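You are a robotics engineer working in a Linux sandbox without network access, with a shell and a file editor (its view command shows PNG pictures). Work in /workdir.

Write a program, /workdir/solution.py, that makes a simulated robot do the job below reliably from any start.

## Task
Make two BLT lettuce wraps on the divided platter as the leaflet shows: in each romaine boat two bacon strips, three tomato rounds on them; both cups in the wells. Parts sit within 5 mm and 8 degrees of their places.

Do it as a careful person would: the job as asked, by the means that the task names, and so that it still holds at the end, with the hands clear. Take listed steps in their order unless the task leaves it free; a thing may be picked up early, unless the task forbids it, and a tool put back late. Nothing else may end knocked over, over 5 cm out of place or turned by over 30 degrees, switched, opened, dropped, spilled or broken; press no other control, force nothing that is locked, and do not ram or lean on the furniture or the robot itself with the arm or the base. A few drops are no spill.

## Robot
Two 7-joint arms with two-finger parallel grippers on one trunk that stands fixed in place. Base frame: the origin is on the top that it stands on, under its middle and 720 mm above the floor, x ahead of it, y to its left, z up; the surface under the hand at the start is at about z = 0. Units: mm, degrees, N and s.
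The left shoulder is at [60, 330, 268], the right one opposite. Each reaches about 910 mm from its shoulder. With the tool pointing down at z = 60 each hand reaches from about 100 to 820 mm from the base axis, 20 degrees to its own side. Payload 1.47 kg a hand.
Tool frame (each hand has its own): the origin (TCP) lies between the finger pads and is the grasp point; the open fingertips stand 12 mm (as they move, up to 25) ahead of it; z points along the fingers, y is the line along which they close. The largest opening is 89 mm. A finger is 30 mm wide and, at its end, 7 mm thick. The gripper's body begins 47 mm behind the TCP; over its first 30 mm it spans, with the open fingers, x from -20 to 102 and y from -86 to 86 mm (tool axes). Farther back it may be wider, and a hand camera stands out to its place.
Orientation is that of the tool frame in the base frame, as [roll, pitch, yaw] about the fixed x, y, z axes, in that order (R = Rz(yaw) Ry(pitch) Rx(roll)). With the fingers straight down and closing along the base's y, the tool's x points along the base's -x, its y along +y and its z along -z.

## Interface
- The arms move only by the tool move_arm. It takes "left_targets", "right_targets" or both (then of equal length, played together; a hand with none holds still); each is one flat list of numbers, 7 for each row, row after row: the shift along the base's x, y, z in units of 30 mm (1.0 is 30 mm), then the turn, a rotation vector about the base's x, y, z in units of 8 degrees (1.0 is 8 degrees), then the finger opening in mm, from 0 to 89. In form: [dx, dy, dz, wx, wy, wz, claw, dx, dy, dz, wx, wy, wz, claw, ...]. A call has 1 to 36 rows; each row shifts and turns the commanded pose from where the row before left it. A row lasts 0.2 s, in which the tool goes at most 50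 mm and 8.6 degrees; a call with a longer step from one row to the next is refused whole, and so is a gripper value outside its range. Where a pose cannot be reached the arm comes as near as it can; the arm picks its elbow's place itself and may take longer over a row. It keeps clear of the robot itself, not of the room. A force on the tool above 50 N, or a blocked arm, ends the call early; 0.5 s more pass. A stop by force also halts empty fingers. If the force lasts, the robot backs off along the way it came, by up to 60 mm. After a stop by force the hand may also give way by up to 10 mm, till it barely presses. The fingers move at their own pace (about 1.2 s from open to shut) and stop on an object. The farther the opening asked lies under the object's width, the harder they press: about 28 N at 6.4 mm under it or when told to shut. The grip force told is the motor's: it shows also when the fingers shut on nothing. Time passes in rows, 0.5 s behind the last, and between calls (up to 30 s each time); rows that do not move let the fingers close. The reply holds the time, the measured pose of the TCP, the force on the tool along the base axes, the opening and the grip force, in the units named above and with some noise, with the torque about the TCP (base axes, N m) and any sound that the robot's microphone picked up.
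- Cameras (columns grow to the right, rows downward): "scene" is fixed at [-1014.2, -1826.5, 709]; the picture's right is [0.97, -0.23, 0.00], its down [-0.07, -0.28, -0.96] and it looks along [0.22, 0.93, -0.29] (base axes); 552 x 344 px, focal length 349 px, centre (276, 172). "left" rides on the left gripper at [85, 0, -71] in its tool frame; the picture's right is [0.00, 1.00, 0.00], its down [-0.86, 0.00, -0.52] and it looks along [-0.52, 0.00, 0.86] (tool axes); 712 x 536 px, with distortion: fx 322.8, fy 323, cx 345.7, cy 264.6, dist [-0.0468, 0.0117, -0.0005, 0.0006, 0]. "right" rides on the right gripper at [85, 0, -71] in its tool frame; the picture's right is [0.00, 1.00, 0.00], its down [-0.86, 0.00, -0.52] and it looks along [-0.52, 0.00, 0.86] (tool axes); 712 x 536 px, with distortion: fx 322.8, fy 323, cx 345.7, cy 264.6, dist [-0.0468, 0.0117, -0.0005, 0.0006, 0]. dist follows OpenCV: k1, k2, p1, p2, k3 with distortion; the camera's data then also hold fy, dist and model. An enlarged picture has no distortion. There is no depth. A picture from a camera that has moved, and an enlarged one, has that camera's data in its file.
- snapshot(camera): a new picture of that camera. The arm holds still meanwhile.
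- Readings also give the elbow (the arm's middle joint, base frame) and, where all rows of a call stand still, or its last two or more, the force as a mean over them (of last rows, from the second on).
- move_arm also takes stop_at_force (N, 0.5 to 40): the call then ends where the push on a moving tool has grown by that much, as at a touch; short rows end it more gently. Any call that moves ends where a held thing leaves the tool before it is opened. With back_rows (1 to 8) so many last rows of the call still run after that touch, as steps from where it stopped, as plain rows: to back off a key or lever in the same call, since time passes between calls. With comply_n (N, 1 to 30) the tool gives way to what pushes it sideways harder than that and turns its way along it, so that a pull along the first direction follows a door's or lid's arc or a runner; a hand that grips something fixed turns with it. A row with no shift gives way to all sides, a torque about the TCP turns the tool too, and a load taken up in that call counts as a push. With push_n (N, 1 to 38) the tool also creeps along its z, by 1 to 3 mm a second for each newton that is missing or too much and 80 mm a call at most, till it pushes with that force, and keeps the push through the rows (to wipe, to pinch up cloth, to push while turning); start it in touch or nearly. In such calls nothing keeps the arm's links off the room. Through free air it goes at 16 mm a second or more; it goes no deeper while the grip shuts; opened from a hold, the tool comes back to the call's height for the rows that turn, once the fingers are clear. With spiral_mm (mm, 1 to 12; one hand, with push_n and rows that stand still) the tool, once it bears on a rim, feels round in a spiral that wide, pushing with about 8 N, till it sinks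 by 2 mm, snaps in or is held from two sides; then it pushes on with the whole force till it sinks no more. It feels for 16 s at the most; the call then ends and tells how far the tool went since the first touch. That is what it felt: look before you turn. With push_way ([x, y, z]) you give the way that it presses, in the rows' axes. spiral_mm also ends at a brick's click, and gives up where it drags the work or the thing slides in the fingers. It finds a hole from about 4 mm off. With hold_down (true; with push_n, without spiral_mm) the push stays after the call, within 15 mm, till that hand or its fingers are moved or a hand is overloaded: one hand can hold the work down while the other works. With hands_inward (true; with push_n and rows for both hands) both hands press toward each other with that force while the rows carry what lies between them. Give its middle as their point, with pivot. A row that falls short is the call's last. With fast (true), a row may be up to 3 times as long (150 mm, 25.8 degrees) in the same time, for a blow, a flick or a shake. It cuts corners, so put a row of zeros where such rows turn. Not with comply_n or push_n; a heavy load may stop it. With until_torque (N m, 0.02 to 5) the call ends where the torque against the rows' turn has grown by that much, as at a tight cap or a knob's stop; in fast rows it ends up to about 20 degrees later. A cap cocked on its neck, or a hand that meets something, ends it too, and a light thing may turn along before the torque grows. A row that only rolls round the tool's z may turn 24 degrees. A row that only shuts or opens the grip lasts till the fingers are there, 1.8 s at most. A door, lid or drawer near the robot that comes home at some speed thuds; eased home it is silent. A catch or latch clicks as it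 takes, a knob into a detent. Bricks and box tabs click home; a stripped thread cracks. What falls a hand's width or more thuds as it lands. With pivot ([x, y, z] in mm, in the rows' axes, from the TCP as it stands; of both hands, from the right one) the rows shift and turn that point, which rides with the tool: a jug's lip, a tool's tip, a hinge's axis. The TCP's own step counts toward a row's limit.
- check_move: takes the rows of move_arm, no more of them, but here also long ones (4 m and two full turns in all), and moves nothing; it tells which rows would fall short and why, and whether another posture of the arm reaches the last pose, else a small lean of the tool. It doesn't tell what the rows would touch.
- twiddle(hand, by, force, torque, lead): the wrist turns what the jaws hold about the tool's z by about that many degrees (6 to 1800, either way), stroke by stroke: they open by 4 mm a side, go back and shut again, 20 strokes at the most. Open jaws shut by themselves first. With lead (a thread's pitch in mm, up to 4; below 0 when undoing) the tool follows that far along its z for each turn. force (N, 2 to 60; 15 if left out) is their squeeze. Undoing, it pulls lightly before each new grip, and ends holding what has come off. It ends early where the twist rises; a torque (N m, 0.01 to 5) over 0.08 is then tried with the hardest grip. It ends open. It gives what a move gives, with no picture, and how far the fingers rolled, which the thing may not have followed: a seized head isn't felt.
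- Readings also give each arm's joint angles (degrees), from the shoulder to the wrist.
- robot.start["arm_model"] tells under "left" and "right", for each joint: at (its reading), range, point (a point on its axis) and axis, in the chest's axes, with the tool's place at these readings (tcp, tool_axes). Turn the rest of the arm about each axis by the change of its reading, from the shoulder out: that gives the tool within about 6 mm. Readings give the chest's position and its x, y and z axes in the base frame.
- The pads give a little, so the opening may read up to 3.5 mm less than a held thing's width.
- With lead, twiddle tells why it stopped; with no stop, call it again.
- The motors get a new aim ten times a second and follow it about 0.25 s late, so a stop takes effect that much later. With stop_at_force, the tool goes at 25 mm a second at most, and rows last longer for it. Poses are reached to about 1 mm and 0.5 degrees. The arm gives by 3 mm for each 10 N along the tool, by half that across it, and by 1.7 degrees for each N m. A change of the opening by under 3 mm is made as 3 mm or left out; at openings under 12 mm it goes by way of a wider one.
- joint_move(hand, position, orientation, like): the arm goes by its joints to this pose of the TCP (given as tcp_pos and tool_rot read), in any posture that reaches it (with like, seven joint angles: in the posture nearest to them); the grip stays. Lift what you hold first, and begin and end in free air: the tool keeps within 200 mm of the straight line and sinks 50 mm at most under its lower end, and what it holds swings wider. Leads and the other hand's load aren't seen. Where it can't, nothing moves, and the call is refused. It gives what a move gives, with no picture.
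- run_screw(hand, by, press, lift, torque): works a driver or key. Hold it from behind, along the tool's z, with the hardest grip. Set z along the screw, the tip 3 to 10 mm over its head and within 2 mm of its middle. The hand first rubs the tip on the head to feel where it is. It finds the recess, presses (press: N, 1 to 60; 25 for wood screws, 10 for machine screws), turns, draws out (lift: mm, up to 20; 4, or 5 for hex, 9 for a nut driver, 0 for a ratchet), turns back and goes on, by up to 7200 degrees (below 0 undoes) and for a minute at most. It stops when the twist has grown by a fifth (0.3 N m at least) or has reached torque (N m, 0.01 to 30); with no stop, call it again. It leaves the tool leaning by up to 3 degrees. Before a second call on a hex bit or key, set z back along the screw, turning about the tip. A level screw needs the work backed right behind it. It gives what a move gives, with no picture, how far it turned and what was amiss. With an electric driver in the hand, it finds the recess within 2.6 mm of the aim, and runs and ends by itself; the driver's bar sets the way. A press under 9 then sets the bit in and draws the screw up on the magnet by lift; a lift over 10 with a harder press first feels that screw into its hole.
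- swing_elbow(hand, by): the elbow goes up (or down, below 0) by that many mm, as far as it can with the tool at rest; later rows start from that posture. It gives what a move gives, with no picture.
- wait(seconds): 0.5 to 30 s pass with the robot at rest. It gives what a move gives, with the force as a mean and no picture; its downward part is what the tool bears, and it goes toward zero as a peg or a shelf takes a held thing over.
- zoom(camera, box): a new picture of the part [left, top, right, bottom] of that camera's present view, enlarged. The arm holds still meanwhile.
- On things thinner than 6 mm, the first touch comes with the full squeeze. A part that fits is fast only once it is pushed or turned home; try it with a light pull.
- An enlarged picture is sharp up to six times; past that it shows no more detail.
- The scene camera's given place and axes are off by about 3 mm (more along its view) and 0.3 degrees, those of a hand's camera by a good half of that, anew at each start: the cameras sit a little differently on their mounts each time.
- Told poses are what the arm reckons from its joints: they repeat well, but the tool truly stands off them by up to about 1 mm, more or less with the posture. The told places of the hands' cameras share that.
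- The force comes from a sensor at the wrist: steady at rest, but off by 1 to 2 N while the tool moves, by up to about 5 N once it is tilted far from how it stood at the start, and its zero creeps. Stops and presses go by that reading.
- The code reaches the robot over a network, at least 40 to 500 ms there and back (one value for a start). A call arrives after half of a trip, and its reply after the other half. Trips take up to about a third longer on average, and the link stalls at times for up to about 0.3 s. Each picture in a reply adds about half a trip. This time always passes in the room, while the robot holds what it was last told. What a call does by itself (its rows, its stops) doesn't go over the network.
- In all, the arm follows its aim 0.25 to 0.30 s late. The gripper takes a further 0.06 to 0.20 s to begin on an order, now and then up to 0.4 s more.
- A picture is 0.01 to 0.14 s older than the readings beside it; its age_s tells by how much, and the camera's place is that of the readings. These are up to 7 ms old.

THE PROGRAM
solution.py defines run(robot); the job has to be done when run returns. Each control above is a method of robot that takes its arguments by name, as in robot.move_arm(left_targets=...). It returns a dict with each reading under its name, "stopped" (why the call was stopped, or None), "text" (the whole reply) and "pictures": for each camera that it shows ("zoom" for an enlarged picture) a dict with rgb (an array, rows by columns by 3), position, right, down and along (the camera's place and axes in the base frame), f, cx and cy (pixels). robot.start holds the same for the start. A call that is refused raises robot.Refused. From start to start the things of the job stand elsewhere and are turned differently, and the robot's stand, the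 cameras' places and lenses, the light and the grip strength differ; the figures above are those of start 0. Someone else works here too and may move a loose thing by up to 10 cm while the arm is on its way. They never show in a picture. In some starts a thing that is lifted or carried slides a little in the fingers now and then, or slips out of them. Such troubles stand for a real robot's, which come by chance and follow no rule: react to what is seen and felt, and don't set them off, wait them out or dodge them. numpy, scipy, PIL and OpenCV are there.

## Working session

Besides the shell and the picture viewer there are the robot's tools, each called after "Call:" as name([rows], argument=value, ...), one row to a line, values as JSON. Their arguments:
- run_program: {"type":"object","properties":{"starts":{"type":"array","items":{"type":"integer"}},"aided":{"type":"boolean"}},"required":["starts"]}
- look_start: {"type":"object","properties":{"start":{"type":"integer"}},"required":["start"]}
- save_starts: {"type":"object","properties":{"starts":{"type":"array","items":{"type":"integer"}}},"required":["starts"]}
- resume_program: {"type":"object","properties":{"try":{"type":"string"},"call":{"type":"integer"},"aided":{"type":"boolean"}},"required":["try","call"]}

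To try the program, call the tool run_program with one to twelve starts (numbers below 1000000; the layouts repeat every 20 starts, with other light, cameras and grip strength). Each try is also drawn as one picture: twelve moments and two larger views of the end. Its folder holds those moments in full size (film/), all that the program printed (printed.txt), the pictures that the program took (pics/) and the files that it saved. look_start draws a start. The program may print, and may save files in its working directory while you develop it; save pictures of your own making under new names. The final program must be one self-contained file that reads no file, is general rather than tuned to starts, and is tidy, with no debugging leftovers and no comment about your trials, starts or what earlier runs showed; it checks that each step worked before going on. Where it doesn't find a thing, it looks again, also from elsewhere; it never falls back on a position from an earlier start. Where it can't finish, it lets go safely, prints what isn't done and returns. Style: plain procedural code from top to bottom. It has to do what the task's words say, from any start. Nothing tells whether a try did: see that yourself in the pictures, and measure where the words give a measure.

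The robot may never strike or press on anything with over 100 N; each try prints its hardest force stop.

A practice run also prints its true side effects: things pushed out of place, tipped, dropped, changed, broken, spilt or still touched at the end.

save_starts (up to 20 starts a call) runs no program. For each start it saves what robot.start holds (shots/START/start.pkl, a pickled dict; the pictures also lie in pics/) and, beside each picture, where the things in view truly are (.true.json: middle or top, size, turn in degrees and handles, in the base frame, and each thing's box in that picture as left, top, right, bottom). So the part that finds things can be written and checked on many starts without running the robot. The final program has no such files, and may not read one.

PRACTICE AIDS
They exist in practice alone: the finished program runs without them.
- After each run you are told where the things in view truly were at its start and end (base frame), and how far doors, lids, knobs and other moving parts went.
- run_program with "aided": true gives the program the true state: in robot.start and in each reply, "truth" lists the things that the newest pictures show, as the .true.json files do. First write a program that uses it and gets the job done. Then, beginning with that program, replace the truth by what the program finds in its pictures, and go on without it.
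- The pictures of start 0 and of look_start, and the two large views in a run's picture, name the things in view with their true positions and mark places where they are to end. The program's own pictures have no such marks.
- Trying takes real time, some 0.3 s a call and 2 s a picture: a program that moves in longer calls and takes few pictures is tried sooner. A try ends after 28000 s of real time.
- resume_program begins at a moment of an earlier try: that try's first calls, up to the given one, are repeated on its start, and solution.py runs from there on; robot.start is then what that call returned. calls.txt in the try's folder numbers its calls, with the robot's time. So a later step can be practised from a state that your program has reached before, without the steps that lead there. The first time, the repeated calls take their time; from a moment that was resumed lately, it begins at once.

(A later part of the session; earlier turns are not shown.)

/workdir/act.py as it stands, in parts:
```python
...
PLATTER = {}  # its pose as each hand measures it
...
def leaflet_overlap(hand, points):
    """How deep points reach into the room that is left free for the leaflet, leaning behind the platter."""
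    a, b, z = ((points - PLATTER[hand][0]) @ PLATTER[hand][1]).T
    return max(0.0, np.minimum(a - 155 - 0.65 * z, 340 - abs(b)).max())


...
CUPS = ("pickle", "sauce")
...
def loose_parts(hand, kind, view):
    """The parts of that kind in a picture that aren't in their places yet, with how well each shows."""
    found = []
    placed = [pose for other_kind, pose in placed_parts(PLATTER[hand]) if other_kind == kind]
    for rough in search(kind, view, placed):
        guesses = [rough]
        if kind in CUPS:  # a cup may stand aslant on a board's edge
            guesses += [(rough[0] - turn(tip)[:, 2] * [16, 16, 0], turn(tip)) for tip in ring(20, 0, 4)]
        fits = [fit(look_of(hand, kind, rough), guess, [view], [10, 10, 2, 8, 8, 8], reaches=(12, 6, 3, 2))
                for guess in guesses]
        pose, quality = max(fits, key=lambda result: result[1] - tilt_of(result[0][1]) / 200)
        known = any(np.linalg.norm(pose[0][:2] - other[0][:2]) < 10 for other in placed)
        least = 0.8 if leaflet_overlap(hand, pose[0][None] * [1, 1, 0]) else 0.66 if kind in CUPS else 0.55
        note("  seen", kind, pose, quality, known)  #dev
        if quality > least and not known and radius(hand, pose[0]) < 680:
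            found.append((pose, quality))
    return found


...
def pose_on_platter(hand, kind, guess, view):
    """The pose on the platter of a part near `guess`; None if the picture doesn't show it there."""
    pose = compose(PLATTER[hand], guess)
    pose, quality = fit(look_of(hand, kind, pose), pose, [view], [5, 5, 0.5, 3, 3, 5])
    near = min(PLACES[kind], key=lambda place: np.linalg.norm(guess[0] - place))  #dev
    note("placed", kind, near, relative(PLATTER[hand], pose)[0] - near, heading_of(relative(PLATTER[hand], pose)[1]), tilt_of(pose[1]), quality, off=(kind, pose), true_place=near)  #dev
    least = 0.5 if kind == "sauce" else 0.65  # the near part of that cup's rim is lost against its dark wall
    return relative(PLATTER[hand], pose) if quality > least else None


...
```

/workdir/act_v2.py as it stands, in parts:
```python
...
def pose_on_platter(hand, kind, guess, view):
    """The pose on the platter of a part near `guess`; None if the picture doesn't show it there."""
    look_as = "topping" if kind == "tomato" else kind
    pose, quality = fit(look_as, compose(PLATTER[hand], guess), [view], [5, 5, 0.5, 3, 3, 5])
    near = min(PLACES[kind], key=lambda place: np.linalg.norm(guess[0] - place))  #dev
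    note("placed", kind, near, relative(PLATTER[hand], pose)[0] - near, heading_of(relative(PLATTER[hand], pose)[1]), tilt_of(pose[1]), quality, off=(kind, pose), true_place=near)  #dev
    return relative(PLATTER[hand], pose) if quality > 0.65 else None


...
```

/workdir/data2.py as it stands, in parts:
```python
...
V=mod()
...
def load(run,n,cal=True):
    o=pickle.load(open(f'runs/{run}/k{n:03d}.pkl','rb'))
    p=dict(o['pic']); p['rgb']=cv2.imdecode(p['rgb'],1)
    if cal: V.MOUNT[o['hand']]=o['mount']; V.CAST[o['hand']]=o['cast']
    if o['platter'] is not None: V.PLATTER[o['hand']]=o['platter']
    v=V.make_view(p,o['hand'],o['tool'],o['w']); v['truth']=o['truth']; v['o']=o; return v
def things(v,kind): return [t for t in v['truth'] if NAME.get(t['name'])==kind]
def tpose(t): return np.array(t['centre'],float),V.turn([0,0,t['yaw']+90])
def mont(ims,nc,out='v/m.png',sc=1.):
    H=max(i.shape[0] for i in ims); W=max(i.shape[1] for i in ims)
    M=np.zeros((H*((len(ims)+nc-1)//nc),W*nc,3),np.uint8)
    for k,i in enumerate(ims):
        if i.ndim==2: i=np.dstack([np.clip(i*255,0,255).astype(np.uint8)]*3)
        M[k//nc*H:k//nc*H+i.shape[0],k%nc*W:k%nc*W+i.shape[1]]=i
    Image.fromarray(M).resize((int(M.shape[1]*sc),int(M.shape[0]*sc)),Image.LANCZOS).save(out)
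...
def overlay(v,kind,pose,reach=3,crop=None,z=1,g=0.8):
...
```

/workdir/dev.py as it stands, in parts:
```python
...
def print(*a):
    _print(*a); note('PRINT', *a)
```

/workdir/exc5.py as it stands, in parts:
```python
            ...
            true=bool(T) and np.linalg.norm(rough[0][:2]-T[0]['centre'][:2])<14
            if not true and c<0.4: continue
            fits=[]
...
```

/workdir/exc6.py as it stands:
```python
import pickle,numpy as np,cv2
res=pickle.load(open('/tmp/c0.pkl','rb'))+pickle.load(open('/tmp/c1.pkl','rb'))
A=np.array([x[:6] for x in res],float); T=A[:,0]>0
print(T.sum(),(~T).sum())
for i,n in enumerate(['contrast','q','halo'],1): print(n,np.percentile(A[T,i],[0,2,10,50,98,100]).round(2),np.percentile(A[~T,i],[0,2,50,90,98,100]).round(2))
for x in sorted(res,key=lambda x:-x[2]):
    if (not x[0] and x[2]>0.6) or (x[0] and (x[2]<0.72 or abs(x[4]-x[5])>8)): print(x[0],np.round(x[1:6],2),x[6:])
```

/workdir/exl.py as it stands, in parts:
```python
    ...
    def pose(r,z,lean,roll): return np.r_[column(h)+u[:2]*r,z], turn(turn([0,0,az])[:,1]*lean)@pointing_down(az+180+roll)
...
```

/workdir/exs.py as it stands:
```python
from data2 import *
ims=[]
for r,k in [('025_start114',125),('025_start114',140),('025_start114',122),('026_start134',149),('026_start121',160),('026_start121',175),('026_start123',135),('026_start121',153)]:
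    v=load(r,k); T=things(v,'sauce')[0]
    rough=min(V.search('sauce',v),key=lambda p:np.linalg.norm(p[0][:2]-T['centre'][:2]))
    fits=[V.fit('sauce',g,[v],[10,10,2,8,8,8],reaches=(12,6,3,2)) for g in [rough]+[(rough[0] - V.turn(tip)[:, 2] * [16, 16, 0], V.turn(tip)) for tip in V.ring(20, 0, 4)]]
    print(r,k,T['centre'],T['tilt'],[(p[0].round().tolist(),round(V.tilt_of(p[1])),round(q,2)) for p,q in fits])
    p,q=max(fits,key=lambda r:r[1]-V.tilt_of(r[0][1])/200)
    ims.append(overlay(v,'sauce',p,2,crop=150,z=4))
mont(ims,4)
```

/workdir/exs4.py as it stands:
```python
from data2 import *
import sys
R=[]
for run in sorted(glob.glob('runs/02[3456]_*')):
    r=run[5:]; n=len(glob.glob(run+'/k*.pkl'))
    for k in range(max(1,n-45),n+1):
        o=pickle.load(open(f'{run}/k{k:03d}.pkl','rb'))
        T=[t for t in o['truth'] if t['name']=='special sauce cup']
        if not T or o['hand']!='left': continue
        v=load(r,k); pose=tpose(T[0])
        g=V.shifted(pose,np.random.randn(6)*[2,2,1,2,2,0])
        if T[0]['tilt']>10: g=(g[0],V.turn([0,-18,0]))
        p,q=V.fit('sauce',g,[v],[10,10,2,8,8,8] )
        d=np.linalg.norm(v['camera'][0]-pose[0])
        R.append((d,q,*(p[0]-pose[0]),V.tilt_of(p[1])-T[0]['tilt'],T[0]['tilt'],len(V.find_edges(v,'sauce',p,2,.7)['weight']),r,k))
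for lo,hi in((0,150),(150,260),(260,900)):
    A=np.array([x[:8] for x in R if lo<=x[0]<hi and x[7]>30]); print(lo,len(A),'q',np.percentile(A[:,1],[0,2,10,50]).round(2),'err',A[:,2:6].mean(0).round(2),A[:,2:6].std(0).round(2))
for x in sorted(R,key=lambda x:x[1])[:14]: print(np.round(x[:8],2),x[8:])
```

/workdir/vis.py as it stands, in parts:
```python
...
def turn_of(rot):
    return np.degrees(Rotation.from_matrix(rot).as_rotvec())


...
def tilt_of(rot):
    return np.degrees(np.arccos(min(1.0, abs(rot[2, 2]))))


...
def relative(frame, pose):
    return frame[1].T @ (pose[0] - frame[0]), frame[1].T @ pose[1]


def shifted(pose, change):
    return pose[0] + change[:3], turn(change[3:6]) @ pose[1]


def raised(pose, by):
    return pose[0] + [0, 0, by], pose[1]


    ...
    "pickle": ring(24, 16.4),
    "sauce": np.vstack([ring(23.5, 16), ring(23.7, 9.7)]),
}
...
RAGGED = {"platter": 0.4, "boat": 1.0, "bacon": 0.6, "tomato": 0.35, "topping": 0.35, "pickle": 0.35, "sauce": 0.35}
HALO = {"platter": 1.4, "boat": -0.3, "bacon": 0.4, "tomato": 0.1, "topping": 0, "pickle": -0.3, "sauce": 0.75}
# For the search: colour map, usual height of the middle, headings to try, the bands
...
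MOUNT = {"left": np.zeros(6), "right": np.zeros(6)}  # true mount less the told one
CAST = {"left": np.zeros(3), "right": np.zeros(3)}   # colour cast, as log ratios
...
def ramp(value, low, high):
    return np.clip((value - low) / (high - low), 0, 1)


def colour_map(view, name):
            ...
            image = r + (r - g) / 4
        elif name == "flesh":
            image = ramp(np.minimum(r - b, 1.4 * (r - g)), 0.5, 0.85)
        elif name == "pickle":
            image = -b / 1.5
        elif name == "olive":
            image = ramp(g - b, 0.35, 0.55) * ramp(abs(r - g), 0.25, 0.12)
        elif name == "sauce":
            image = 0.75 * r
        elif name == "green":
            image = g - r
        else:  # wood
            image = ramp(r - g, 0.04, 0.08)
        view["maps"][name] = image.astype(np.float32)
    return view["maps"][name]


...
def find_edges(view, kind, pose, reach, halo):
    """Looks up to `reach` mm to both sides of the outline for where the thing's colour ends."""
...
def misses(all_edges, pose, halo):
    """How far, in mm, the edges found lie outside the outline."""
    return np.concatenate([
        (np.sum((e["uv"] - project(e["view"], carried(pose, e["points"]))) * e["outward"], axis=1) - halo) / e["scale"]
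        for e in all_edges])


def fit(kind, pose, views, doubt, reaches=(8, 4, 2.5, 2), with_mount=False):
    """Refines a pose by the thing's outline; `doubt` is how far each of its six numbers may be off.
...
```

View /workdir/v/m.png

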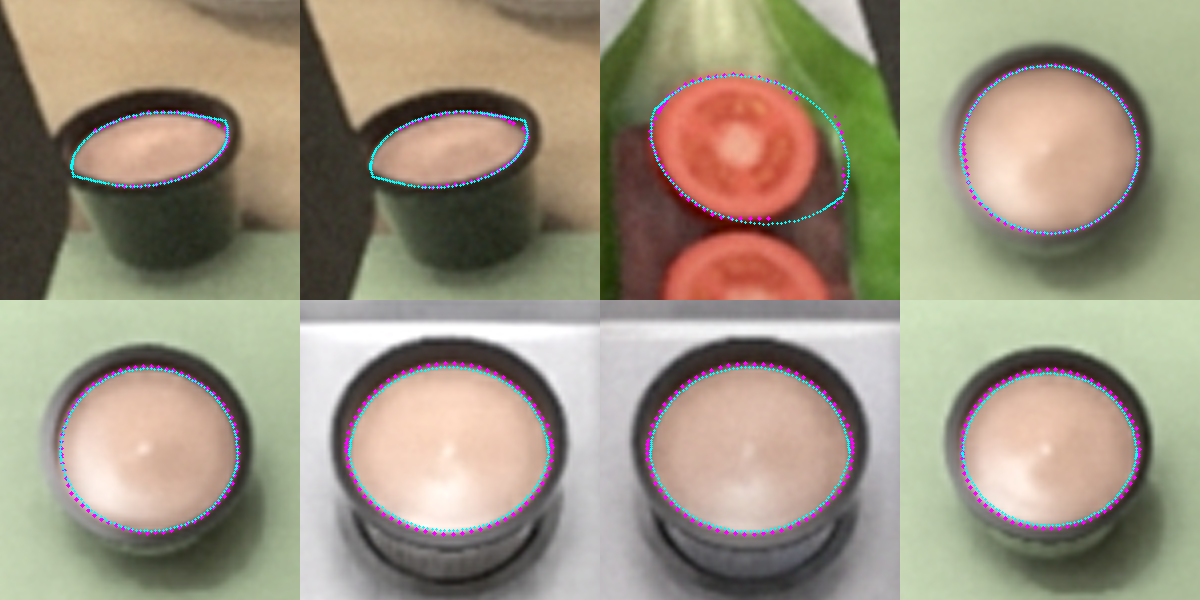

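```bash
cd /workdir && python3 - <<'E'
s=open('act.py').read()
s=s.replace('''        least = 0.8 if leaflet_overlap(hand, pose[0][None] * [1, 1, 0]) else 0.66 if kind in CUPS else 0.55
''','''        least = 0.8 if kind in CUPS or leaflet_overlap(hand, pose[0][None] * [1, 1, 0]) else 0.55
''')
s=s.replace('''    least = 0.5 if kind == "sauce" else 0.65  # the near part of that cup's rim is lost against its dark wall
    return relative(PLATTER[hand], pose) if quality > least else None''','''    return relative(PLATTER[hand], pose) if quality > 0.65 else None''')
open('act.py','w').write(s)
E
sed -i "s/g=V.shifted(pose,np.random.randn(6)\*\[2,2,1,2,2,0\])/g=V.shifted(pose,np.random.randn(6)*[2,2,0,0,0,0])/; s/\[10,10,2,8,8,8\] )/[5,5,.5,3,3,5])/; s/for x in sorted(R,key=lambda x:x\[1\])\[:14\]/for x in sorted([x for x in R if x[7]>20],key=lambda x:x[1])[:8]/; s/print(np.round(x\[:8\],2)/print(np.round(x[:8],2).tolist()/" exs4.py; python3 exs4.py; sed -i 's/if not true and c<0.4: continue//; s/^a=src.index(.def fit(.*$/V.LAST=[0]/' exc5.py;  (python3 exc5.py 0 & python3 exc5.py 1; wait); sed -i 's/x\[2\]>0.6)/x[2]>0.72)/; s/x\[2\]<0.72 or/x[2]<0.85 or/' exc6.py; python3 exc6.py
```

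```text
0 167 q [0.78 0.86 0.91 0.95] err [ 0.55 -0.24 -0.01  0.38] [0.97 0.77 0.05 0.58]
150 135 q [0.62 0.7  0.8  0.93] err [ 0.41 -0.55 -0.01  1.  ] [1.07 1.01 0.04 1.68]
260 180 q [0.68 0.71 0.76 1.  ] err [ 0.11 -0.45 -0.01  0.37] [1.28 0.81 0.02 1.64]
[163.29, 0.24, -0.94, 2.75, -0.0, -2.95, 21.0, 28.0] ('026_start134', 119)
[157.86, 0.62, 3.42, 2.59, -0.09, 0.96, 21.0, 55.0] ('026_start134', 114)
[189.2, 0.62, -0.35, -1.48, -0.06, -0.41, 21.0, 72.0] ('026_start134', 117)
[157.21, 0.67, -0.73, -1.14, -0.04, 0.67, 0.0, 22.0] ('026_start127', 112)
[481.31, 0.68, 0.38, -0.27, -0.04, -0.93, 21.0, 72.0] ('026_start134', 123)
[448.22, 0.68, 6.34, -0.2, -0.02, 1.91, 21.0, 38.0] ('026_start134', 122)
[174.83, 0.69, -0.27, -1.8, -0.05, 3.99, 21.0, 55.0] ('026_start134', 118)
[205.19, 0.7, 0.73, 0.05, -0.04, 2.15, 0.0, 51.0] ('026_start130', 110)
191 2240
contrast [0.42 0.44 0.46 0.98 1.16 1.2 ] [0.3  0.3  0.39 0.7  0.83 0.95]
q [0.9  0.93 1.   1.   1.   1.  ] [0.08 0.17 0.46 0.68 0.84 0.97]
halo [0. 0. 0. 0. 0. 0.] [0. 0. 0. 0. 0. 0.]
False [0.77 0.97 0.   4.09 0.  ] ('026_start121', 161, array([250.,  55.,  23.]))
False [ 0.31  0.97  0.   15.78  0.  ] ('025_start117', 10, array([200., 128.,  23.]))
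False [ 0.31  0.97  0.   15.63  0.  ] ('025_start117', 25, array([206., 126.,  23.]))
False [0.78 0.96 0.   8.2  0.  ] ('026_start121', 139, array([248.,  57.,  23.]))
False [0.77 0.95 0.   7.17 0.  ] ('026_start121', 148, array([248.,  58.,  23.]))
False [0.69 0.95 0.   5.78 0.  ] ('025_start117', 154, array([250.,   7.,  23.]))
False [0.71 0.93 0.   4.59 0.  ] ('023_start26', 108, array([298., -44.,  23.]))
False [0.77 0.93 0.   7.01 0.  ] ('026_start121', 134, array([248.,  58.,  23.]))
False [0.68 0.93 0.   6.29 0.  ] ('025_start117', 171, array([248.,   5.,  23.]))
False [0.82 0.91 0.   5.34 0.  ] ('023_start12', 121, array([298.,  55.,  23.]))
False [0.74 0.91 0.   5.86 0.  ] ('025_start117', 162, array([248.,   7.,  23.]))
False [0.78 0.9  0.   1.71 0.  ] ('026_start127', 127, array([298., 157.,  23.]))
False [0.73 0.9  0.   1.36 0.  ] ('026_start127', 109, array([298., 154.,  23.]))
False [0.84 0.9  0.   5.16 0.  ] ('025_start114', 147, array([300., 106.,  23.]))
False [0.77 0.89 0.   5.57 0.  ] ('026_start123', 115, array([300.,  55.,  23.]))
False [ 0.72  0.89  0.   16.34  0.  ] ('025_start115', 130, array([386., -19.,  23.]))
False [0.77 0.88 0.   6.68 0.  ] ('026_start121', 153, array([248.,  55.,  23.]))
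False [ 0.73  0.88  0.   16.71  0.  ] ('025_start115', 112, array([386., -20.,  23.]))
False [0.77 0.88 0.   5.27 0.  ] ('025_start111', 116, array([298.,  57.,  23.]))
False [0.82 0.88 0.   4.52 0.  ] ('025_start111', 129, array([298.,  59.,  23.]))
False [0.78 0.88 0.   3.24 0.  ] ('026_start127', 122, array([298., 155.,  23.]))
False [0.82 0.88 0.   4.25 0.  ] ('025_start111', 124, array([298.,  59.,  23.]))
False [0.77 0.88 0.   4.97 0.  ] ('026_start136', 106, array([300.,  56.,  23.]))
False [0.88 0.88 0.   5.11 0.  ] ('025_start114', 162, array([298., 106.,  23.]))
False [0.68 0.88 0.   3.24 0.  ] ('023_start26', 100, array([300., -44.,  23.]))
False [0.89 0.88 0.   2.18 0.  ] ('025_start114', 132, array([298., 106.,  23.]))
False [0.54 0.88 0.   9.44 0.  ] ('025_start114', 162, array([380., -68.,  23.]))
False [0.89 0.87 0.   6.56 0.  ] ('025_start114', 138, array([298., 106.,  23.]))
False [0.69 0.86 0.   3.99 0.  ] ('026_start136', 114, array([302.,  54.,  23.]))
False [0.8  0.86 0.   4.86 0.  ] ('023_start12', 108, array([298.,  56.,  23.]))
False [0.8  0.86 0.   4.91 0.  ] ('023_start12', 116, array([298.,  56.,  23.]))
False [0.83 0.86 0.   6.07 0.  ] ('025_start115', 117, array([298., 158.,  23.]))
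False [0.79 0.86 0.   6.1  0.  ] ('025_start105', 126, array([298.,  56.,  23.]))
False [0.9  0.86 0.   6.06 0.  ] ('025_start114', 115, array([298., 107.,  23.]))
False [0.91 0.86 0.   6.58 0.  ] ('025_start114', 123, array([298., 107.,  23.]))
False [0.81 0.86 0.   6.15 0.  ] ('025_start115', 112, array([300., 158.,  23.]))
False [0.65 0.86 0.   8.81 0.  ] ('025_start102', 127, array([ 388., -123.,   23.]))
False [0.62 0.85 0.   8.61 0.  ] ('025_start102', 119, array([ 386., -122.,   23.]))
False [0.78 0.85 0.   7.8  0.  ] ('025_start104', 110, array([300.,  55.,  23.]))
False [0.81 0.85 0.   5.2  0.  ] ('025_start104', 123, array([300.,  55.,  23.]))
False [ 0.58  0.85  0.   14.81  0.  ] ('025_start104', 123, array([ 350., -125.,   23.]))
False [0.85 0.85 0.   2.03 0.  ] ('025_start114', 110, array([298., 105.,  23.]))
False [0.73 0.85 0.   2.42 0.  ] ('026_start130', 119, array([300.,  57.,  23.]))
False [0.81 0.85 0.   7.05 0.  ] ('025_start104', 118, array([300.,  55.,  23.]))
False [0.77 0.84 0.   6.47 0.  ] ('026_start123', 128, array([302.,  54.,  23.]))
False [ 0.5   0.84  0.   14.16  0.  ] ('025_start104', 110, array([ 350., -123.,   23.]))
False [ 0.48  0.84  0.   13.13  0.  ] ('025_start102', 132, array([ 386., -119.,   23.]))
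False [0.81 0.84 0.   5.34 0.  ] ('025_start115', 125, array([300., 158.,  23.]))
False [0.77 0.84 0.   0.97 0.  ] ('026_start127', 114, array([298., 156.,  23.]))
False [ 0.67  0.84  0.   15.84  0.  ] ('025_start102', 132, array([ 342., -125.,   23.]))
False [0.79 0.84 0.   6.49 0.  ] ('025_start105', 118, array([298.,  56.,  23.]))
False [ 0.74  0.83  0.   10.21  0.  ] ('025_start115', 117, array([384., -20.,  23.]))
False [0.74 0.83 0.   9.71 0.  ] ('025_start115', 125, array([386., -20.,  23.]))
False [0.56 0.83 0.   9.27 0.  ] ('026_start127', 109, array([380., -20.,  23.]))
False [ 0.71  0.83  0.   15.01  0.  ] ('025_start117', 166, array([ 330., -177.,   23.]))
False [0.77 0.83 0.   8.39 0.  ] ('026_start123', 123, array([300.,  55.,  23.]))
False [0.77 0.83 0.   3.8  0.  ] ('026_start130', 111, array([298.,  58.,  23.]))
False [0.75 0.83 0.   7.63 0.  ] ('026_start139', 113, array([302.,   7.,  23.]))
False [0.81 0.83 0.   7.04 0.  ] ('025_start105', 131, array([296.,  57.,  23.]))
False [0.64 0.83 0.   9.39 0.  ] ('023_start12', 108, array([ 386., -122.,   23.]))
False [ 0.37  0.83  0.   14.43  0.  ] ('025_start117', 162, array([ 334., -165.,   23.]))
False [0.88 0.82 0.   5.09 0.  ] ('025_start114', 153, array([298., 106.,  23.]))
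False [0.59 0.82 0.   9.26 0.  ] ('023_start12', 116, array([ 382., -120.,   23.]))
False [0.53 0.82 0.   8.54 0.  ] ('026_start127', 127, array([380., -19.,  23.]))
False [0.8  0.82 0.   5.9  0.  ] ('025_start100', 110, array([250.,   5.,  23.]))
False [0.8  0.82 0.   2.43 0.  ] ('025_start105', 113, array([298.,  56.,  23.]))
False [ 0.4   0.82  0.   13.71  0.  ] ('025_start117', 171, array([ 332., -167.,   23.]))
False [0.76 0.82 0.   4.58 0.  ] ('026_start130', 124, array([298.,  56.,  23.]))
False [0.56 0.82 0.   7.12 0.  ] ('025_start111', 124, array([ 384., -117.,   23.]))
False [0.82 0.82 0.   5.57 0.  ] ('025_start115', 130, array([298., 159.,  23.]))
False [0.81 0.82 0.   3.58 0.  ] ('026_start133', 123, array([298.,  54.,  23.]))
False [0.56 0.82 0.   7.29 0.  ] ('023_start26', 108, array([ 382., -216.,   23.]))
False [ 0.37  0.82  0.   12.98  0.  ] ('026_start134', 111, array([386., -64.,  23.]))
False [ 0.67  0.81  0.   11.41  0.  ] ('025_start117', 166, array([246.,   5.,  23.]))
False [0.77 0.81 0.   5.87 0.  ] ('026_start130', 106, array([298.,  57.,  23.]))
False [0.86 0.81 0.   0.95 0.  ] ('026_start137', 126, array([250.,   8.,  23.]))
False [0.79 0.81 0.   4.86 0.  ] ('026_start128', 135, array([300.,  55.,  23.]))
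False [ 0.42  0.81  0.   11.67  0.  ] ('025_start111', 129, array([ 386., -113.,   23.]))
False [0.67 0.81 0.   8.57 0.  ] ('026_start137', 121, array([ 296., -171.,   23.]))
False [ 0.61  0.81  0.   12.91  0.  ] ('025_start111', 116, array([ 344., -123.,   23.]))
False [0.86 0.81 0.   0.35 0.  ] ('026_start137', 121, array([250.,   7.,  23.]))
False [0.78 0.81 0.   8.28 0.  ] ('025_start100', 123, array([250.,   5.,  23.]))
False [0.56 0.81 0.   7.32 0.  ] ('026_start138', 141, array([ 334., -122.,   23.]))
False [0.65 0.81 0.   9.17 0.  ] ('026_start137', 126, array([ 298., -170.,   23.]))
False [ 0.61  0.8   0.   13.1   0.  ] ('025_start111', 129, array([ 342., -123.,   23.]))
False [0.62 0.8  0.   8.82 0.  ] ('023_start12', 121, array([ 382., -121.,   23.]))
False [ 0.6   0.8   0.   12.16  0.  ] ('025_start111', 124, array([ 342., -125.,   23.]))
False [ 0.57  0.8   0.   13.45  0.  ] ('023_start12', 121, array([ 340., -127.,   23.]))
False [0.8  0.8  0.   2.68 0.  ] ('026_start133', 115, array([298.,  55.,  23.]))
False [0.73 0.8  0.   2.24 0.  ] ('026_start138', 128, array([250.,  55.,  23.]))
False [0.79 0.8  0.   8.05 0.  ] ('026_start134', 145, array([300., 106.,  23.]))
False [0.79 0.8  0.   8.91 0.  ] ('026_start134', 150, array([300., 106.,  23.]))
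False [ 0.41  0.79  0.   12.61  0.  ] ('025_start111', 116, array([ 386., -113.,   23.]))
False [ 0.4   0.79  0.   13.64  0.  ] ('025_start117', 154, array([ 334., -167.,   23.]))
False [0.47 0.79 0.   8.68 0.  ] ('026_start127', 114, array([380., -18.,  23.]))
False [0.51 0.79 0.   9.15 0.  ] ('025_start105', 113, array([ 384., -118.,   23.]))
False [0.75 0.79 0.   5.69 0.  ] ('026_start139', 121, array([302.,   6.,  23.]))
False [0.86 0.79 0.   4.13 0.  ] ('026_start137', 113, array([250.,   7.,  23.]))
False [ 0.48  0.79  0.   13.08  0.  ] ('025_start114', 132, array([382., -66.,  23.]))
False [0.62 0.79 0.   9.15 0.  ] ('026_start137', 113, array([ 300., -169.,   23.]))
False [0.76 0.78 0.   9.01 0.  ] ('025_start100', 118, array([250.,   7.,  23.]))
False [ 0.59  0.78  0.   12.3   0.  ] ('025_start105', 126, array([ 340., -126.,   23.]))
False [ 0.46  0.78  0.   14.97  0.  ] ('025_start105', 118, array([ 382., -116.,   23.]))
False [ 0.57  0.78  0.   13.24  0.  ] ('025_start114', 162, array([338., -76.,  23.]))
False [0.66 0.78 0.   8.   0.  ] ('025_start100', 110, array([ 334., -171.,   23.]))
False [ 0.45  0.78  0.   12.87  0.  ] ('025_start114', 147, array([380., -66.,  23.]))
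False [ 0.45  0.78  0.   12.4   0.  ] ('025_start114', 153, array([380., -66.,  23.]))
False [ 0.55  0.78  0.   13.22  0.  ] ('025_start114', 138, array([380., -68.,  23.]))
False [ 0.6   0.77  0.   16.17  0.  ] ('026_start136', 121, array([ 342., -127.,   23.]))
False [ 0.58  0.77  0.   14.95  0.  ] ('025_start105', 113, array([ 342., -124.,   23.]))
False [ 0.42  0.77  0.   13.61  0.  ] ('026_start137', 23, array([196., 128.,  23.]))
False [ 0.43  0.77  0.   12.94  0.  ] ('025_start114', 123, array([380., -65.,  23.]))
False [ 0.45  0.77  0.   12.49  0.  ] ('026_start138', 141, array([ 292., -128.,   23.]))
False [0.49 0.77 0.   9.67 0.  ] ('026_start136', 121, array([ 384., -117.,   23.]))
False [ 0.44  0.77  0.   12.92  0.  ] ('026_start123', 115, array([ 384., -117.,   23.]))
False [0.68 0.76 0.   9.2  0.  ] ('026_start128', 135, array([ 386., -125.,   23.]))
False [ 0.49  0.76  0.   14.21  0.  ] ('026_start130', 119, array([ 382., -115.,   23.]))
False [0.7  0.76 0.   2.49 0.  ] ('026_start138', 133, array([250.,  55.,  23.]))
False [0.67 0.76 0.   2.08 0.  ] ('026_start138', 141, array([250.,  56.,  23.]))
False [ 0.49  0.76  0.   14.11  0.  ] ('025_start114', 115, array([346., -73.,  23.]))
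False [0.67 0.76 0.   9.42 0.  ] ('026_start128', 121, array([ 386., -124.,   23.]))
False [ 0.55  0.76  0.   11.14  0.  ] ('026_start136', 106, array([ 340., -120.,   23.]))
False [0.69 0.76 0.   3.71 0.  ] ('026_start138', 146, array([250.,  56.,  23.]))
False [ 0.53  0.76  0.   10.53  0.  ] ('026_start128', 130, array([ 342., -126.,   23.]))
False [0.73 0.75 0.   4.13 0.  ] ('025_start102', 127, array([300.,  55.,  23.]))
False [ 0.44  0.75  0.   13.17  0.  ] ('023_start61', 13, array([344., -56.,  23.]))
False [ 0.48  0.75  0.   12.75  0.  ] ('023_start61', 16, array([346., -54.,  23.]))
False [0.74 0.75 0.   6.12 0.  ] ('025_start102', 119, array([300.,  54.,  23.]))
False [ 0.39  0.75  0.   12.75  0.  ] ('025_start114', 110, array([380., -65.,  23.]))
False [ 0.54  0.75  0.   12.8   0.  ] ('025_start117', 162, array([ 292., -175.,   23.]))
False [0.56 0.75 0.   9.97 0.  ] ('026_start123', 128, array([ 342., -124.,   23.]))
False [0.77 0.75 0.   4.71 0.  ] ('026_start128', 121, array([300.,  54.,  23.]))
False [ 0.54  0.75  0.   12.44  0.  ] ('026_start134', 150, array([378., -68.,  23.]))
False [ 0.58  0.74  0.   11.97  0.  ] ('025_start100', 110, array([ 292., -177.,   23.]))
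False [ 0.67  0.74  0.   14.9   0.  ] ('025_start102', 119, array([ 342., -126.,   23.]))
False [ 0.59  0.74  0.   11.94  0.  ] ('025_start100', 123, array([ 332., -169.,   23.]))
False [0.52 0.74 0.   8.7  0.  ] ('026_start121', 148, array([ 288., -124.,   23.]))
False [0.51 0.74 0.   9.11 0.  ] ('026_start121', 161, array([ 288., -123.,   23.]))
False [ 0.58  0.74  0.   14.09  0.  ] ('026_start127', 114, array([338., -24.,  23.]))
False [0.47 0.74 0.   8.92 0.  ] ('026_start134', 111, array([344., -74.,  23.]))
False [0.75 0.74 0.   5.74 0.  ] ('025_start102', 132, array([300.,  55.,  23.]))
False [0.77 0.74 0.   3.87 0.  ] ('026_start133', 128, array([298.,  53.,  23.]))
False [0.57 0.74 0.   9.94 0.  ] ('026_start128', 121, array([ 342., -128.,   23.]))
False [0.56 0.74 0.   8.88 0.  ] ('025_start105', 118, array([ 340., -122.,   23.]))
False [0.57 0.74 0.   9.4  0.  ] ('025_start105', 131, array([ 340., -123.,   23.]))
False [0.77 0.74 0.   1.09 0.  ] ('026_start134', 111, array([298., 106.,  23.]))
False [ 0.58  0.74  0.   13.26  0.  ] ('026_start127', 122, array([338., -25.,  23.]))
False [ 0.5   0.74  0.   15.    0.  ] ('025_start105', 131, array([ 382., -117.,   23.]))
False [0.53 0.74 0.   9.09 0.  ] ('025_start114', 153, array([338., -74.,  23.]))
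False [ 0.53  0.74  0.   12.87  0.  ] ('026_start128', 130, array([ 384., -120.,   23.]))
False [ 0.52  0.74  0.   12.16  0.  ] ('025_start102', 126, array([ 340., -145.,   23.]))
False [ 0.49  0.73  0.   13.81  0.  ] ('026_start136', 114, array([ 382., -116.,   23.]))
False [ 0.55  0.73  0.   12.29  0.  ] ('023_start26', 100, array([ 382., -216.,   23.]))
False [ 0.44  0.73  0.   14.85  0.  ] ('026_start130', 124, array([ 382., -114.,   23.]))
False [ 0.66  0.73  0.   15.25  0.  ] ('025_start102', 127, array([ 342., -127.,   23.]))
False [ 0.56  0.73  0.   10.55  0.  ] ('026_start136', 114, array([ 340., -122.,   23.]))
False [0.77 0.73 0.   2.72 0.  ] ('026_start134', 116, array([298., 106.,  23.]))
False [0.49 0.73 0.   8.62 0.  ] ('026_start138', 128, array([ 290., -127.,   23.]))
False [0.46 0.73 0.   9.94 0.  ] ('026_start138', 133, array([ 290., -125.,   23.]))
False [0.74 0.73 0.   6.08 0.  ] ('026_start128', 130, array([300.,  54.,  23.]))
False [0.76 0.72 0.   1.86 0.  ] ('026_start134', 132, array([300., 106.,  23.]))
False [0.43 0.72 0.   8.68 0.  ] ('026_start121', 145, array([290.,  44.,  23.]))
False [0.44 0.72 0.   7.57 0.  ] ('026_start121', 147, array([292.,  44.,  23.]))
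False [0.44 0.72 0.   8.62 0.  ] ('026_start121', 175, array([290.,  44.,  23.]))
False [0.54 0.72 0.   6.29 0.  ] ('026_start138', 133, array([ 332., -121.,   23.]))
False [0.47 0.72 0.   8.31 0.  ] ('026_start123', 135, array([342.,  41.,  23.]))
False [0.54 0.72 0.   8.76 0.  ] ('026_start130', 106, array([ 338., -121.,   23.]))
False [0.53 0.72 0.   8.76 0.  ] ('026_start130', 111, array([ 338., -120.,   23.]))
```

```bash
cd /workdir && python3 - <<'E'
s=open('vis.py').read()
s=s.replace('''            image = 0.75 * r
''','''            image = 0.75 * r - 1.5 * ramp(r - g, 0.3, 0.6)
''')
open('vis.py','w').write(s)
E
cat > exs4.py <<'E'
from data2 import *
import sys,types
O=types.ModuleType('O'); exec(open('vis_v3.py').read(),O.__dict__); O.MOUNT=V.MOUNT; O.CAST=V.CAST
R=[]
for run in sorted(glob.glob('runs/02[3456]_*')):
    r=run[5:]; n=len(glob.glob(run+'/k*.pkl'))
    for k in range(max(1,n-16),n+1):
        o=pickle.load(open(f'{run}/k{k:03d}.pkl','rb'))
        T=[t for t in o['truth'] if t['name']=='special sauce cup']
        if not T or o['hand']!='left' or T[0]['tilt']>1: continue
        v=load(r,k); pose=tpose(T[0])
        g=V.shifted(pose,np.random.randn(6)*[1,1,0,0,0,0])
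        d=np.linalg.norm(v['camera'][0]-pose[0]); row=[d]
        for M in (V,O):
            v['maps']={}
            p,q=M.fit('sauce',g,[v],[5,5,.5,3,3,5]); row+=[q,*(p[0]-pose[0])[:2],V.tilt_of(p[1])]
        R.append(row)
R=np.array(R)
for lo,hi in((0,140),(140,200),(200,260),(260,400)):
    A=R[(R[:,0]>=lo)&(R[:,0]<hi)&(R[:,1]>0)]
    for c in (1,5): print(lo,len(A),'new' if c==1 else 'old','q',np.percentile(A[:,c],[0,2,10,50]).round(2),'err',A[:,c+1:c+4].mean(0).round(2),A[:,c+1:c+4].std(0).round(2))
E
python3 exs4.py; (python3 exc5.py 0 & python3 exc5.py 1; wait); python3 exc6.py | head -20
```

```text
0 108 new q [0.86 0.89 0.93 0.97] err [ 0.42 -0.19  0.5 ] [0.97 0.76 0.36]
0 108 old q [0.85 0.88 0.96 1.  ] err [-0.5  -0.16  0.57] [1.02 0.73 0.55]
140 84 new q [0.83 0.9  0.93 0.94] err [ 0.81 -0.07  0.48] [0.78 0.71 0.35]
140 84 old q [0.99 0.99 1.   1.  ] err [-0.13 -0.17  0.33] [0.8  0.65 0.36]
200 22 new q [0.82 0.82 0.82 0.85] err [ 0.86 -0.33  3.34] [0.73 0.7  2.53]
200 22 old q [0.64 0.64 0.65 0.74] err [ 0.09 -0.34  1.03] [0.72 0.69 1.2 ]
260 57 new q [0.92 0.98 1.   1.  ] err [ 0.34 -0.33  1.11] [0.95 0.76 0.83]
260 57 old q [0.61 0.65 0.77 1.  ] err [ 0.29 -0.37  0.75] [0.87 0.75 0.5 ]
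191 2766
contrast [0.42 0.44 0.47 0.99 1.17 1.2 ] [0.3  0.3  0.39 0.6  0.81 1.1 ]
q [0.9  0.94 1.   1.   1.   1.  ] [0.06 0.14 0.36 0.54 0.69 0.97]
halo [0. 0. 0. 0. 0. 0.] [0. 0. 0. 0. 0. 0.]
False [ 0.31  0.97  0.   15.78  0.  ] ('025_start117', 10, array([200., 128.,  23.]))
False [ 0.34  0.81  0.   10.04  0.  ] ('026_start139', 121, array([ 344., -172.,   23.]))
False [ 0.3   0.81  0.   29.99  0.  ] ('026_start137', 121, array([ 276., -133.,   23.]))
False [ 0.5  0.8  0.  12.1  0. ] ('025_start117', 162, array([ 292., -175.,   23.]))
False [ 0.31  0.79  0.   30.27  0.  ] ('026_start137', 126, array([ 276., -132.,   23.]))
False [0.36 0.78 0.   7.55 0.  ] ('026_start121', 139, array([ 288., -123.,   23.]))
False [ 0.31  0.78  0.   30.59  0.  ] ('025_start114', 115, array([324., -33.,  23.]))
False [ 0.55  0.77  0.   11.43  0.  ] ('025_start111', 116, array([ 342., -123.,   23.]))
False [0.46 0.77 0.   7.98 0.  ] ('026_start121', 148, array([ 288., -124.,   23.]))
False [ 0.42  0.77  0.   13.61  0.  ] ('026_start137', 23, array([196., 128.,  23.]))
False [0.37 0.77 0.   8.35 0.  ] ('025_start114', 153, array([338., -74.,  23.]))
False [ 0.63  0.77  0.   15.24  0.  ] ('025_start102', 127, array([ 340., -127.,   23.]))
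False [ 0.52  0.77  0.   11.1   0.  ] ('025_start102', 132, array([ 340., -125.,   23.]))
False [0.37 0.76 0.   9.78 0.  ] ('025_start100', 118, array([240.,   9.,  23.]))
False [ 0.32  0.76  0.   36.9   0.  ] ('025_start114', 131, array([318., -32.,  23.]))
False [ 0.32  0.76  0.   34.67  0.  ] ('025_start114', 146, array([318., -33.,  23.]))
```

```bash
cd /workdir && cat > exs2.py <<'E'
from data2 import *
from scipy.optimize import least_squares
D=[]
for run in sorted(glob.glob('runs/02[3456]_*')):
    r=run[5:]; n=len(glob.glob(run+'/k*.pkl'))
    for k in range(max(1,n-16),n+1):
        o=pickle.load(open(f'{run}/k{k:03d}.pkl','rb'))
        T=[t for t in o['truth'] if t['name']=='special sauce cup']
        if not T or T[0]['tilt']>1 or o['hand']!='left': continue
        v=load(r,k); pose=tpose(T[0])
        p,q=V.fit('sauce',pose,[v],[1,1,.01,.01,.01,1],reaches=(3,2))
        e=V.find_edges(v,'sauce',p,2.5,0.75)
        if len(e['weight'])<40: continue
        e['view']={kk:v[kk] for kk in ('hand','camera','dist','f','fy','cx','cy')}
        D.append((pose,e,V.MOUNT['left'].copy(),p))
def res(x):
    out=[]
    for i,(p,e,m,pf) in enumerate(D):
        V.MOUNT['left']=m
        ang=np.arctan2(e['points'][:,1],e['points'][:,0]); c=np.c_[np.cos(ang),np.sin(ang),0*ang]
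        pf=(pf[0],p[1]) if 0 else pf
        ms=[V.misses([dict(e,points=c*rad+[0,0,z])],pf,x[4]) for rad,z in ((x[0],x[1]),(x[2],x[3]))]
        mm=np.maximum(*ms); w=e['weight']
        A=c[:,:2]*w[:,None]; sol=np.linalg.solve(A.T@A+np.eye(2)*.01,A.T@(mm*w))
        out.append((mm-c[:,:2]@sol)*w)
        out.append(1.0*((pf[0]+pf[1]@np.r_[sol,0])-p[0])[:2])
    return np.concatenate(out)
r=least_squares(res,[23.5,16,23.7,9.7,.75],loss='soft_l1',f_scale=.5); print(len(D),r.x.round(2),np.percentile(abs(r.fun),[50,90,99]))
E
python3 exs2.py
```

```text
295 [24.09 14.14 24.45  7.73  0.34] [0.16157009 0.59478786 1.80446038]
```

```bash
cd /workdir && sed -i 's/np.vstack(\[ring(23.5, 16), ring(23.7, 9.7)\])/np.vstack([ring(24.1, 14.7), ring(24.4, 8.3)])/; s/"sauce": 0.75}/"sauce": 0.35}/' vis.py && sed -i 's/pose=tpose(T\[0\])$/pose=V.raised(tpose(T[0]),-.5)/' exs4.py && python3 exs4.py && python3 exs.py | cut -c1-220
```

```text
0 108 new q [0.86 0.88 0.91 0.97] err [-1.38 -0.23  0.52] [1.   0.74 0.36]
0 108 old q [0.86 0.91 0.94 1.  ] err [-0.98 -0.17  0.68] [1.04 0.72 0.53]
140 84 new q [0.78 0.9  0.92 0.94] err [-0.51 -0.19  0.48] [0.78 0.66 0.31]
140 84 old q [0.99 0.99 1.   1.  ] err [-0.46 -0.2   0.33] [0.8  0.65 0.37]
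200 22 new q [0.81 0.82 0.83 0.85] err [-0.03 -0.32  3.79] [0.69 0.69 2.53]
200 22 old q [0.67 0.67 0.67 0.74] err [-0.23 -0.34  0.76] [0.66 0.69 0.87]
260 56 new q [0.92 0.98 1.   1.  ] err [-0.68 -0.29  1.23] [0.96 0.76 0.91]
260 56 old q [0.61 0.66 0.77 0.99] err [ 0.02 -0.36  0.77] [0.87 0.75 0.51]
025_start114 125 [207.0, 306.0, 23.0] 21 [([205.0, 304.0, 23.0], 14, 0.61), ([209.0, 305.0, 23.0], 10, 0.44), ([212.0, 311.0, 23.0], 19, 0.31), ([210.0, 310.0, 23.0], 16, 0.37), ([204.0, 305.0, 23.0], 19, 0.93)]
025_start114 140 [207.0, 306.0, 23.0] 21 [([206.0, 305.0, 23.0], 12, 0.59), ([210.0, 305.0, 23.0], 9, 0.48), ([212.0, 311.0, 23.0], 20, 0.35), ([210.0, 310.0, 23.0], 16, 0.39), ([204.0, 305.0, 23.0], 18, 0.89)]
025_start114 122 [207.0, 306.0, 23.0] 21 [([324.0, 126.0, 23.0], 6, 0.28), ([319.0, 136.0, 23.0], 24, 0.35), ([311.0, 128.0, 23.0], 22, 0.28), ([328.0, 121.0, 23.0], 21, 0.28), ([329.0, 128.0, 23.0], 26, 0.4)]
026_start134 149 [276.0, 292.0, 25.0] 0 [([274.0, 293.0, 23.0], 5, 0.94), ([274.0, 293.0, 23.0], 5, 0.94), ([270.0, 293.0, 23.0], 31, 1.0), ([274.0, 293.0, 23.0], 6, 1.0), ([275.0, 293.0, 23.0], 4, 0.93)]
026_start121 160 [265.0, 260.0, 25.0] 0 [([263.0, 260.0, 23.0], 4, 1.0), ([263.0, 260.0, 23.0], 4, 1.0), ([263.0, 260.0, 23.0], 5, 1.0), ([263.0, 260.0, 23.0], 5, 1.0), ([263.0, 260.0, 23.0], 3, 1.0)]
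026_start121 175 [232.0, -50.0, 23.0] 0 [([232.0, -50.0, 23.0], 0, 1.0), ([232.0, -50.0, 23.0], 0, 1.0), ([232.0, -50.0, 23.0], 1, 1.0), ([232.0, -50.0, 23.0], 0, 1.0), ([232.0, -50.0, 23.0], 0, 1.0)]
026_start123 135 [283.0, -49.0, 23.0] 0 [([284.0, -50.0, 23.0], 0, 1.0), ([284.0, -50.0, 23.0], 0, 1.0), ([284.0, -50.0, 23.0], 0, 1.0), ([284.0, -50.0, 23.0], 0, 1.0), ([284.0, -50.0, 23.0], 1, 1.0)]
026_start121 153 [264.0, 261.0, 25.0] 0 [([262.0, 261.0, 23.0], 2, 1.0), ([262.0, 261.0, 23.0], 2, 1.0), ([262.0, 261.0, 23.0], 3, 1.0), ([262.0, 261.0, 23.0], 2, 1.0), ([262.0, 261.0, 23.0], 1, 1.0)]
```

```bash
cd /workdir && cat > exs5.py <<'E'
from data2 import *
ims=[]
for run in sorted(glob.glob('runs/02[56]_*')):
    r=run[5:]; n=len(glob.glob(run+'/k*.pkl'))
    for k in range(n-3,n+1):
        v=load(r,k); T=things(v,'sauce')
        if not T or v['hand']!='left': continue
        pose=V.raised(tpose(T[0]),-.5); d=np.linalg.norm(v['camera'][0]-pose[0])
        if 200<d<260 and len(ims)<8:
            p,q=V.fit('sauce',pose,[v],[5,5,.5,3,3,5]); print(r,k,(p[0]-pose[0]).round(1),V.turn_of(p[1]@pose[1].T).round(1),round(q,2),(v['camera'][0]-pose[0]).round())
            ims.append(overlay(v,'sauce',p,2,crop=150,z=3))
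mont(ims,4)
E
python3 exs5.py
```

```text
025_start100 129 [ 0.7 -0.7 -0. ] [-1.3  5.2 -0.4] 0.83 [113.  -0. 220.]
025_start102 138 [ 0.4 -0.4 -0. ] [ 0.1 -0.5 -0.8] 1.0 [115.  -1. 220.]
025_start104 129 [-0.3 -1.  -0. ] [-1.9  5.6 -0.1] 0.83 [112.  -1. 219.]
025_start105 137 [-0.1  0.5 -0. ] [-1.6  5.2  0.1] 0.83 [112.   2. 220.]
025_start111 135 [ 0.3 -0.3 -0. ] [ 1.   5.  -0.2] 0.83 [112.  -1. 220.]
025_start115 136 [-1.2 -0.8  0. ] [-0.2 -0.3  0.7] 1.0 [112.  -2. 220.]
025_start117 177 [ 0.1 -0.2 -0. ] [-1.8  5.7  0. ] 0.81 [111.   0. 220.]
026_start121 174 [ 0.3 -0.1 -0. ] [-1.1  5.6 -0.4] 0.86 [114.  -1. 220.]
```

View /workdir/v/m.png

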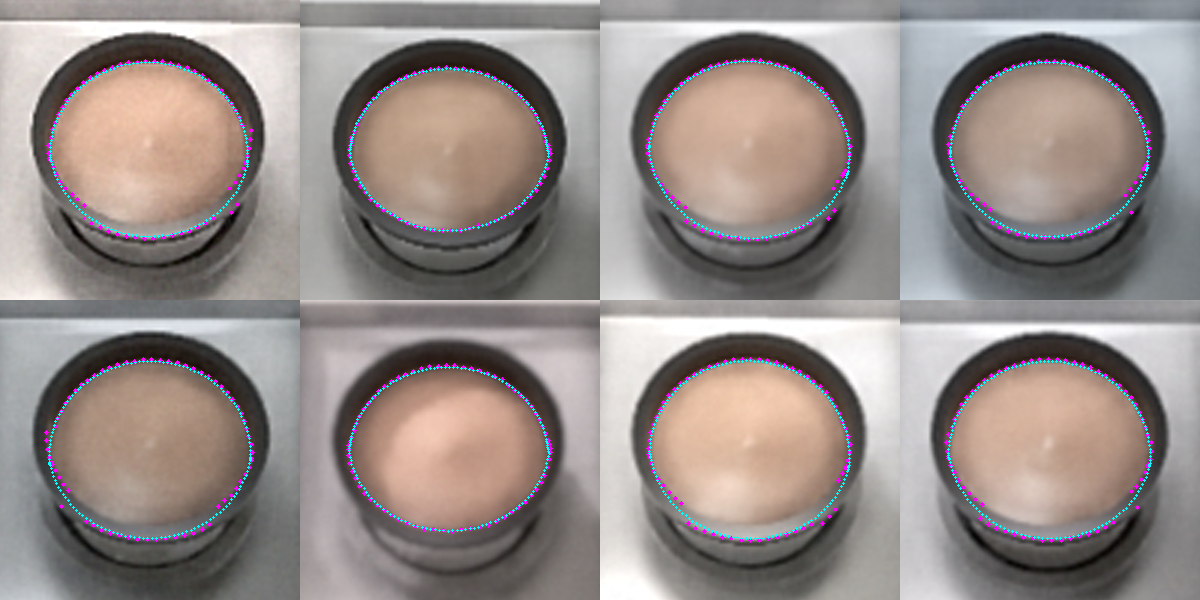

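```bash
cd /workdir && cat > exs6.py <<'E'
from data2 import *
VS=[]
for run in sorted(glob.glob('runs/02[3456]_*')):
    r=run[5:]; n=len(glob.glob(run+'/k*.pkl'))
    for k in range(max(1,n-14),n+1):
        o=pickle.load(open(f'{run}/k{k:03d}.pkl','rb'))
        T=[t for t in o['truth'] if t['name']=='special sauce cup']
        if not T or o['hand']!='left' or T[0]['tilt']>1: continue
        pose=V.raised(tpose(T[0]),-.5); d=np.linalg.norm(np.array(o['pic']['position'])-pose[0])
        if d<200 and k%2: continue
        VS.append((r,k,pose,d))
ramp=V.ramp
maps={'base':lambda r,g,b:0.75*r-1.5*ramp(r-g,.3,.6),
 'rb1.5':lambda r,g,b:0.75*r+1.5*np.clip(r-b,0,.3)-2*ramp(r-g,.3,.6),
 'rb3':lambda r,g,b:0.75*r+3*np.clip(r-b,0,.2)-2*ramp(r-g,.3,.6),
 'rg4':lambda r,g,b:0.75*r+4*np.clip(r-g,0,.15)-2*ramp(r-g,.3,.6),
 'prod':lambda r,g,b:0.75*(r-3.5)*(.4+.6*ramp(r-b,0,.15))*ramp(r-g,.6,.3)}
R={m:[] for m in maps}
for r,k,pose,d in VS:
    v=load(r,k); g=V.shifted(pose,np.random.randn(6)*[1,1,0,0,0,0])
    for m,f in maps.items():
        v['maps']={'sauce':f(*np.moveaxis(v['log']-V.CAST['left'].astype(np.float32),2,0)).astype(np.float32)}
        p,q=V.fit('sauce',g,[v],[5,5,.5,3,3,5]); R[m].append([d,q,*(p[0]-pose[0])[:2],V.tilt_of(p[1])])
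for lo,hi in((0,200),(200,260),(260,400)):
  for m in maps:
    A=np.array(R[m]); A=A[(A[:,0]>=lo)&(A[:,0]<hi)&(A[:,1]>0)]
    print(lo,len(A),m,'q',np.percentile(A[:,1],[0,10,50]).round(2),'err',A[:,2:5].mean(0).round(2),A[:,2:5].std(0).round(2),A[:,4].max().round(1))
E
python3 exs6.py
```

```text
0 96 base q [0.78 0.92 0.96] err [-1.   -0.2   0.49] [0.97 0.73 0.37] 2.9
0 96 rb1.5 q [0.87 0.92 0.95] err [-0.89 -0.19  0.54] [0.98 0.7  0.3 ] 1.5
0 96 rb3 q [0.86 0.91 0.94] err [-0.82 -0.2   0.57] [1.01 0.7  0.33] 1.5
0 96 rg4 q [0.87 0.9  0.94] err [-0.82 -0.18  0.55] [0.97 0.7  0.3 ] 1.5
0 96 prod q [0.83 0.92 0.95] err [-0.98 -0.2   0.51] [0.98 0.71 0.3 ] 1.3
200 22 base q [0.81 0.83 0.86] err [-0.09 -0.32  3.34] [0.73 0.69 2.65] 6.6
200 22 rb1.5 q [0.79 0.83 0.97] err [-0.04 -0.31  2.58] [0.76 0.66 0.91] 5.0
200 22 rb3 q [0.88 0.9  0.94] err [ 0.16 -0.28  2.72] [0.66 0.65 0.87] 5.4
200 22 rg4 q [0.85 0.92 0.96] err [ 0.11 -0.29  2.81] [0.67 0.66 0.69] 5.2
200 22 prod q [0.97 0.99 1.  ] err [-0.16 -0.32  0.87] [0.71 0.69 0.54] 2.0
260 55 base q [0.92 1.   1.  ] err [-0.68 -0.29  1.2 ] [0.97 0.77 0.88] 3.5
260 55 rb1.5 q [0.97 0.99 1.  ] err [-0.41 -0.34  1.07] [0.98 0.75 0.61] 2.6
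260 55 rb3 q [0.97 0.98 1.  ] err [-0.35 -0.33  1.45] [1.03 0.76 0.71] 3.0
260 55 rg4 q [0.89 0.92 0.96] err [-0.11 -0.36  1.15] [0.96 0.74 0.68] 3.0
260 55 prod q [0.96 1.   1.  ] err [-0.54 -0.32  1.2 ] [0.99 0.75 0.78] 3.0
```

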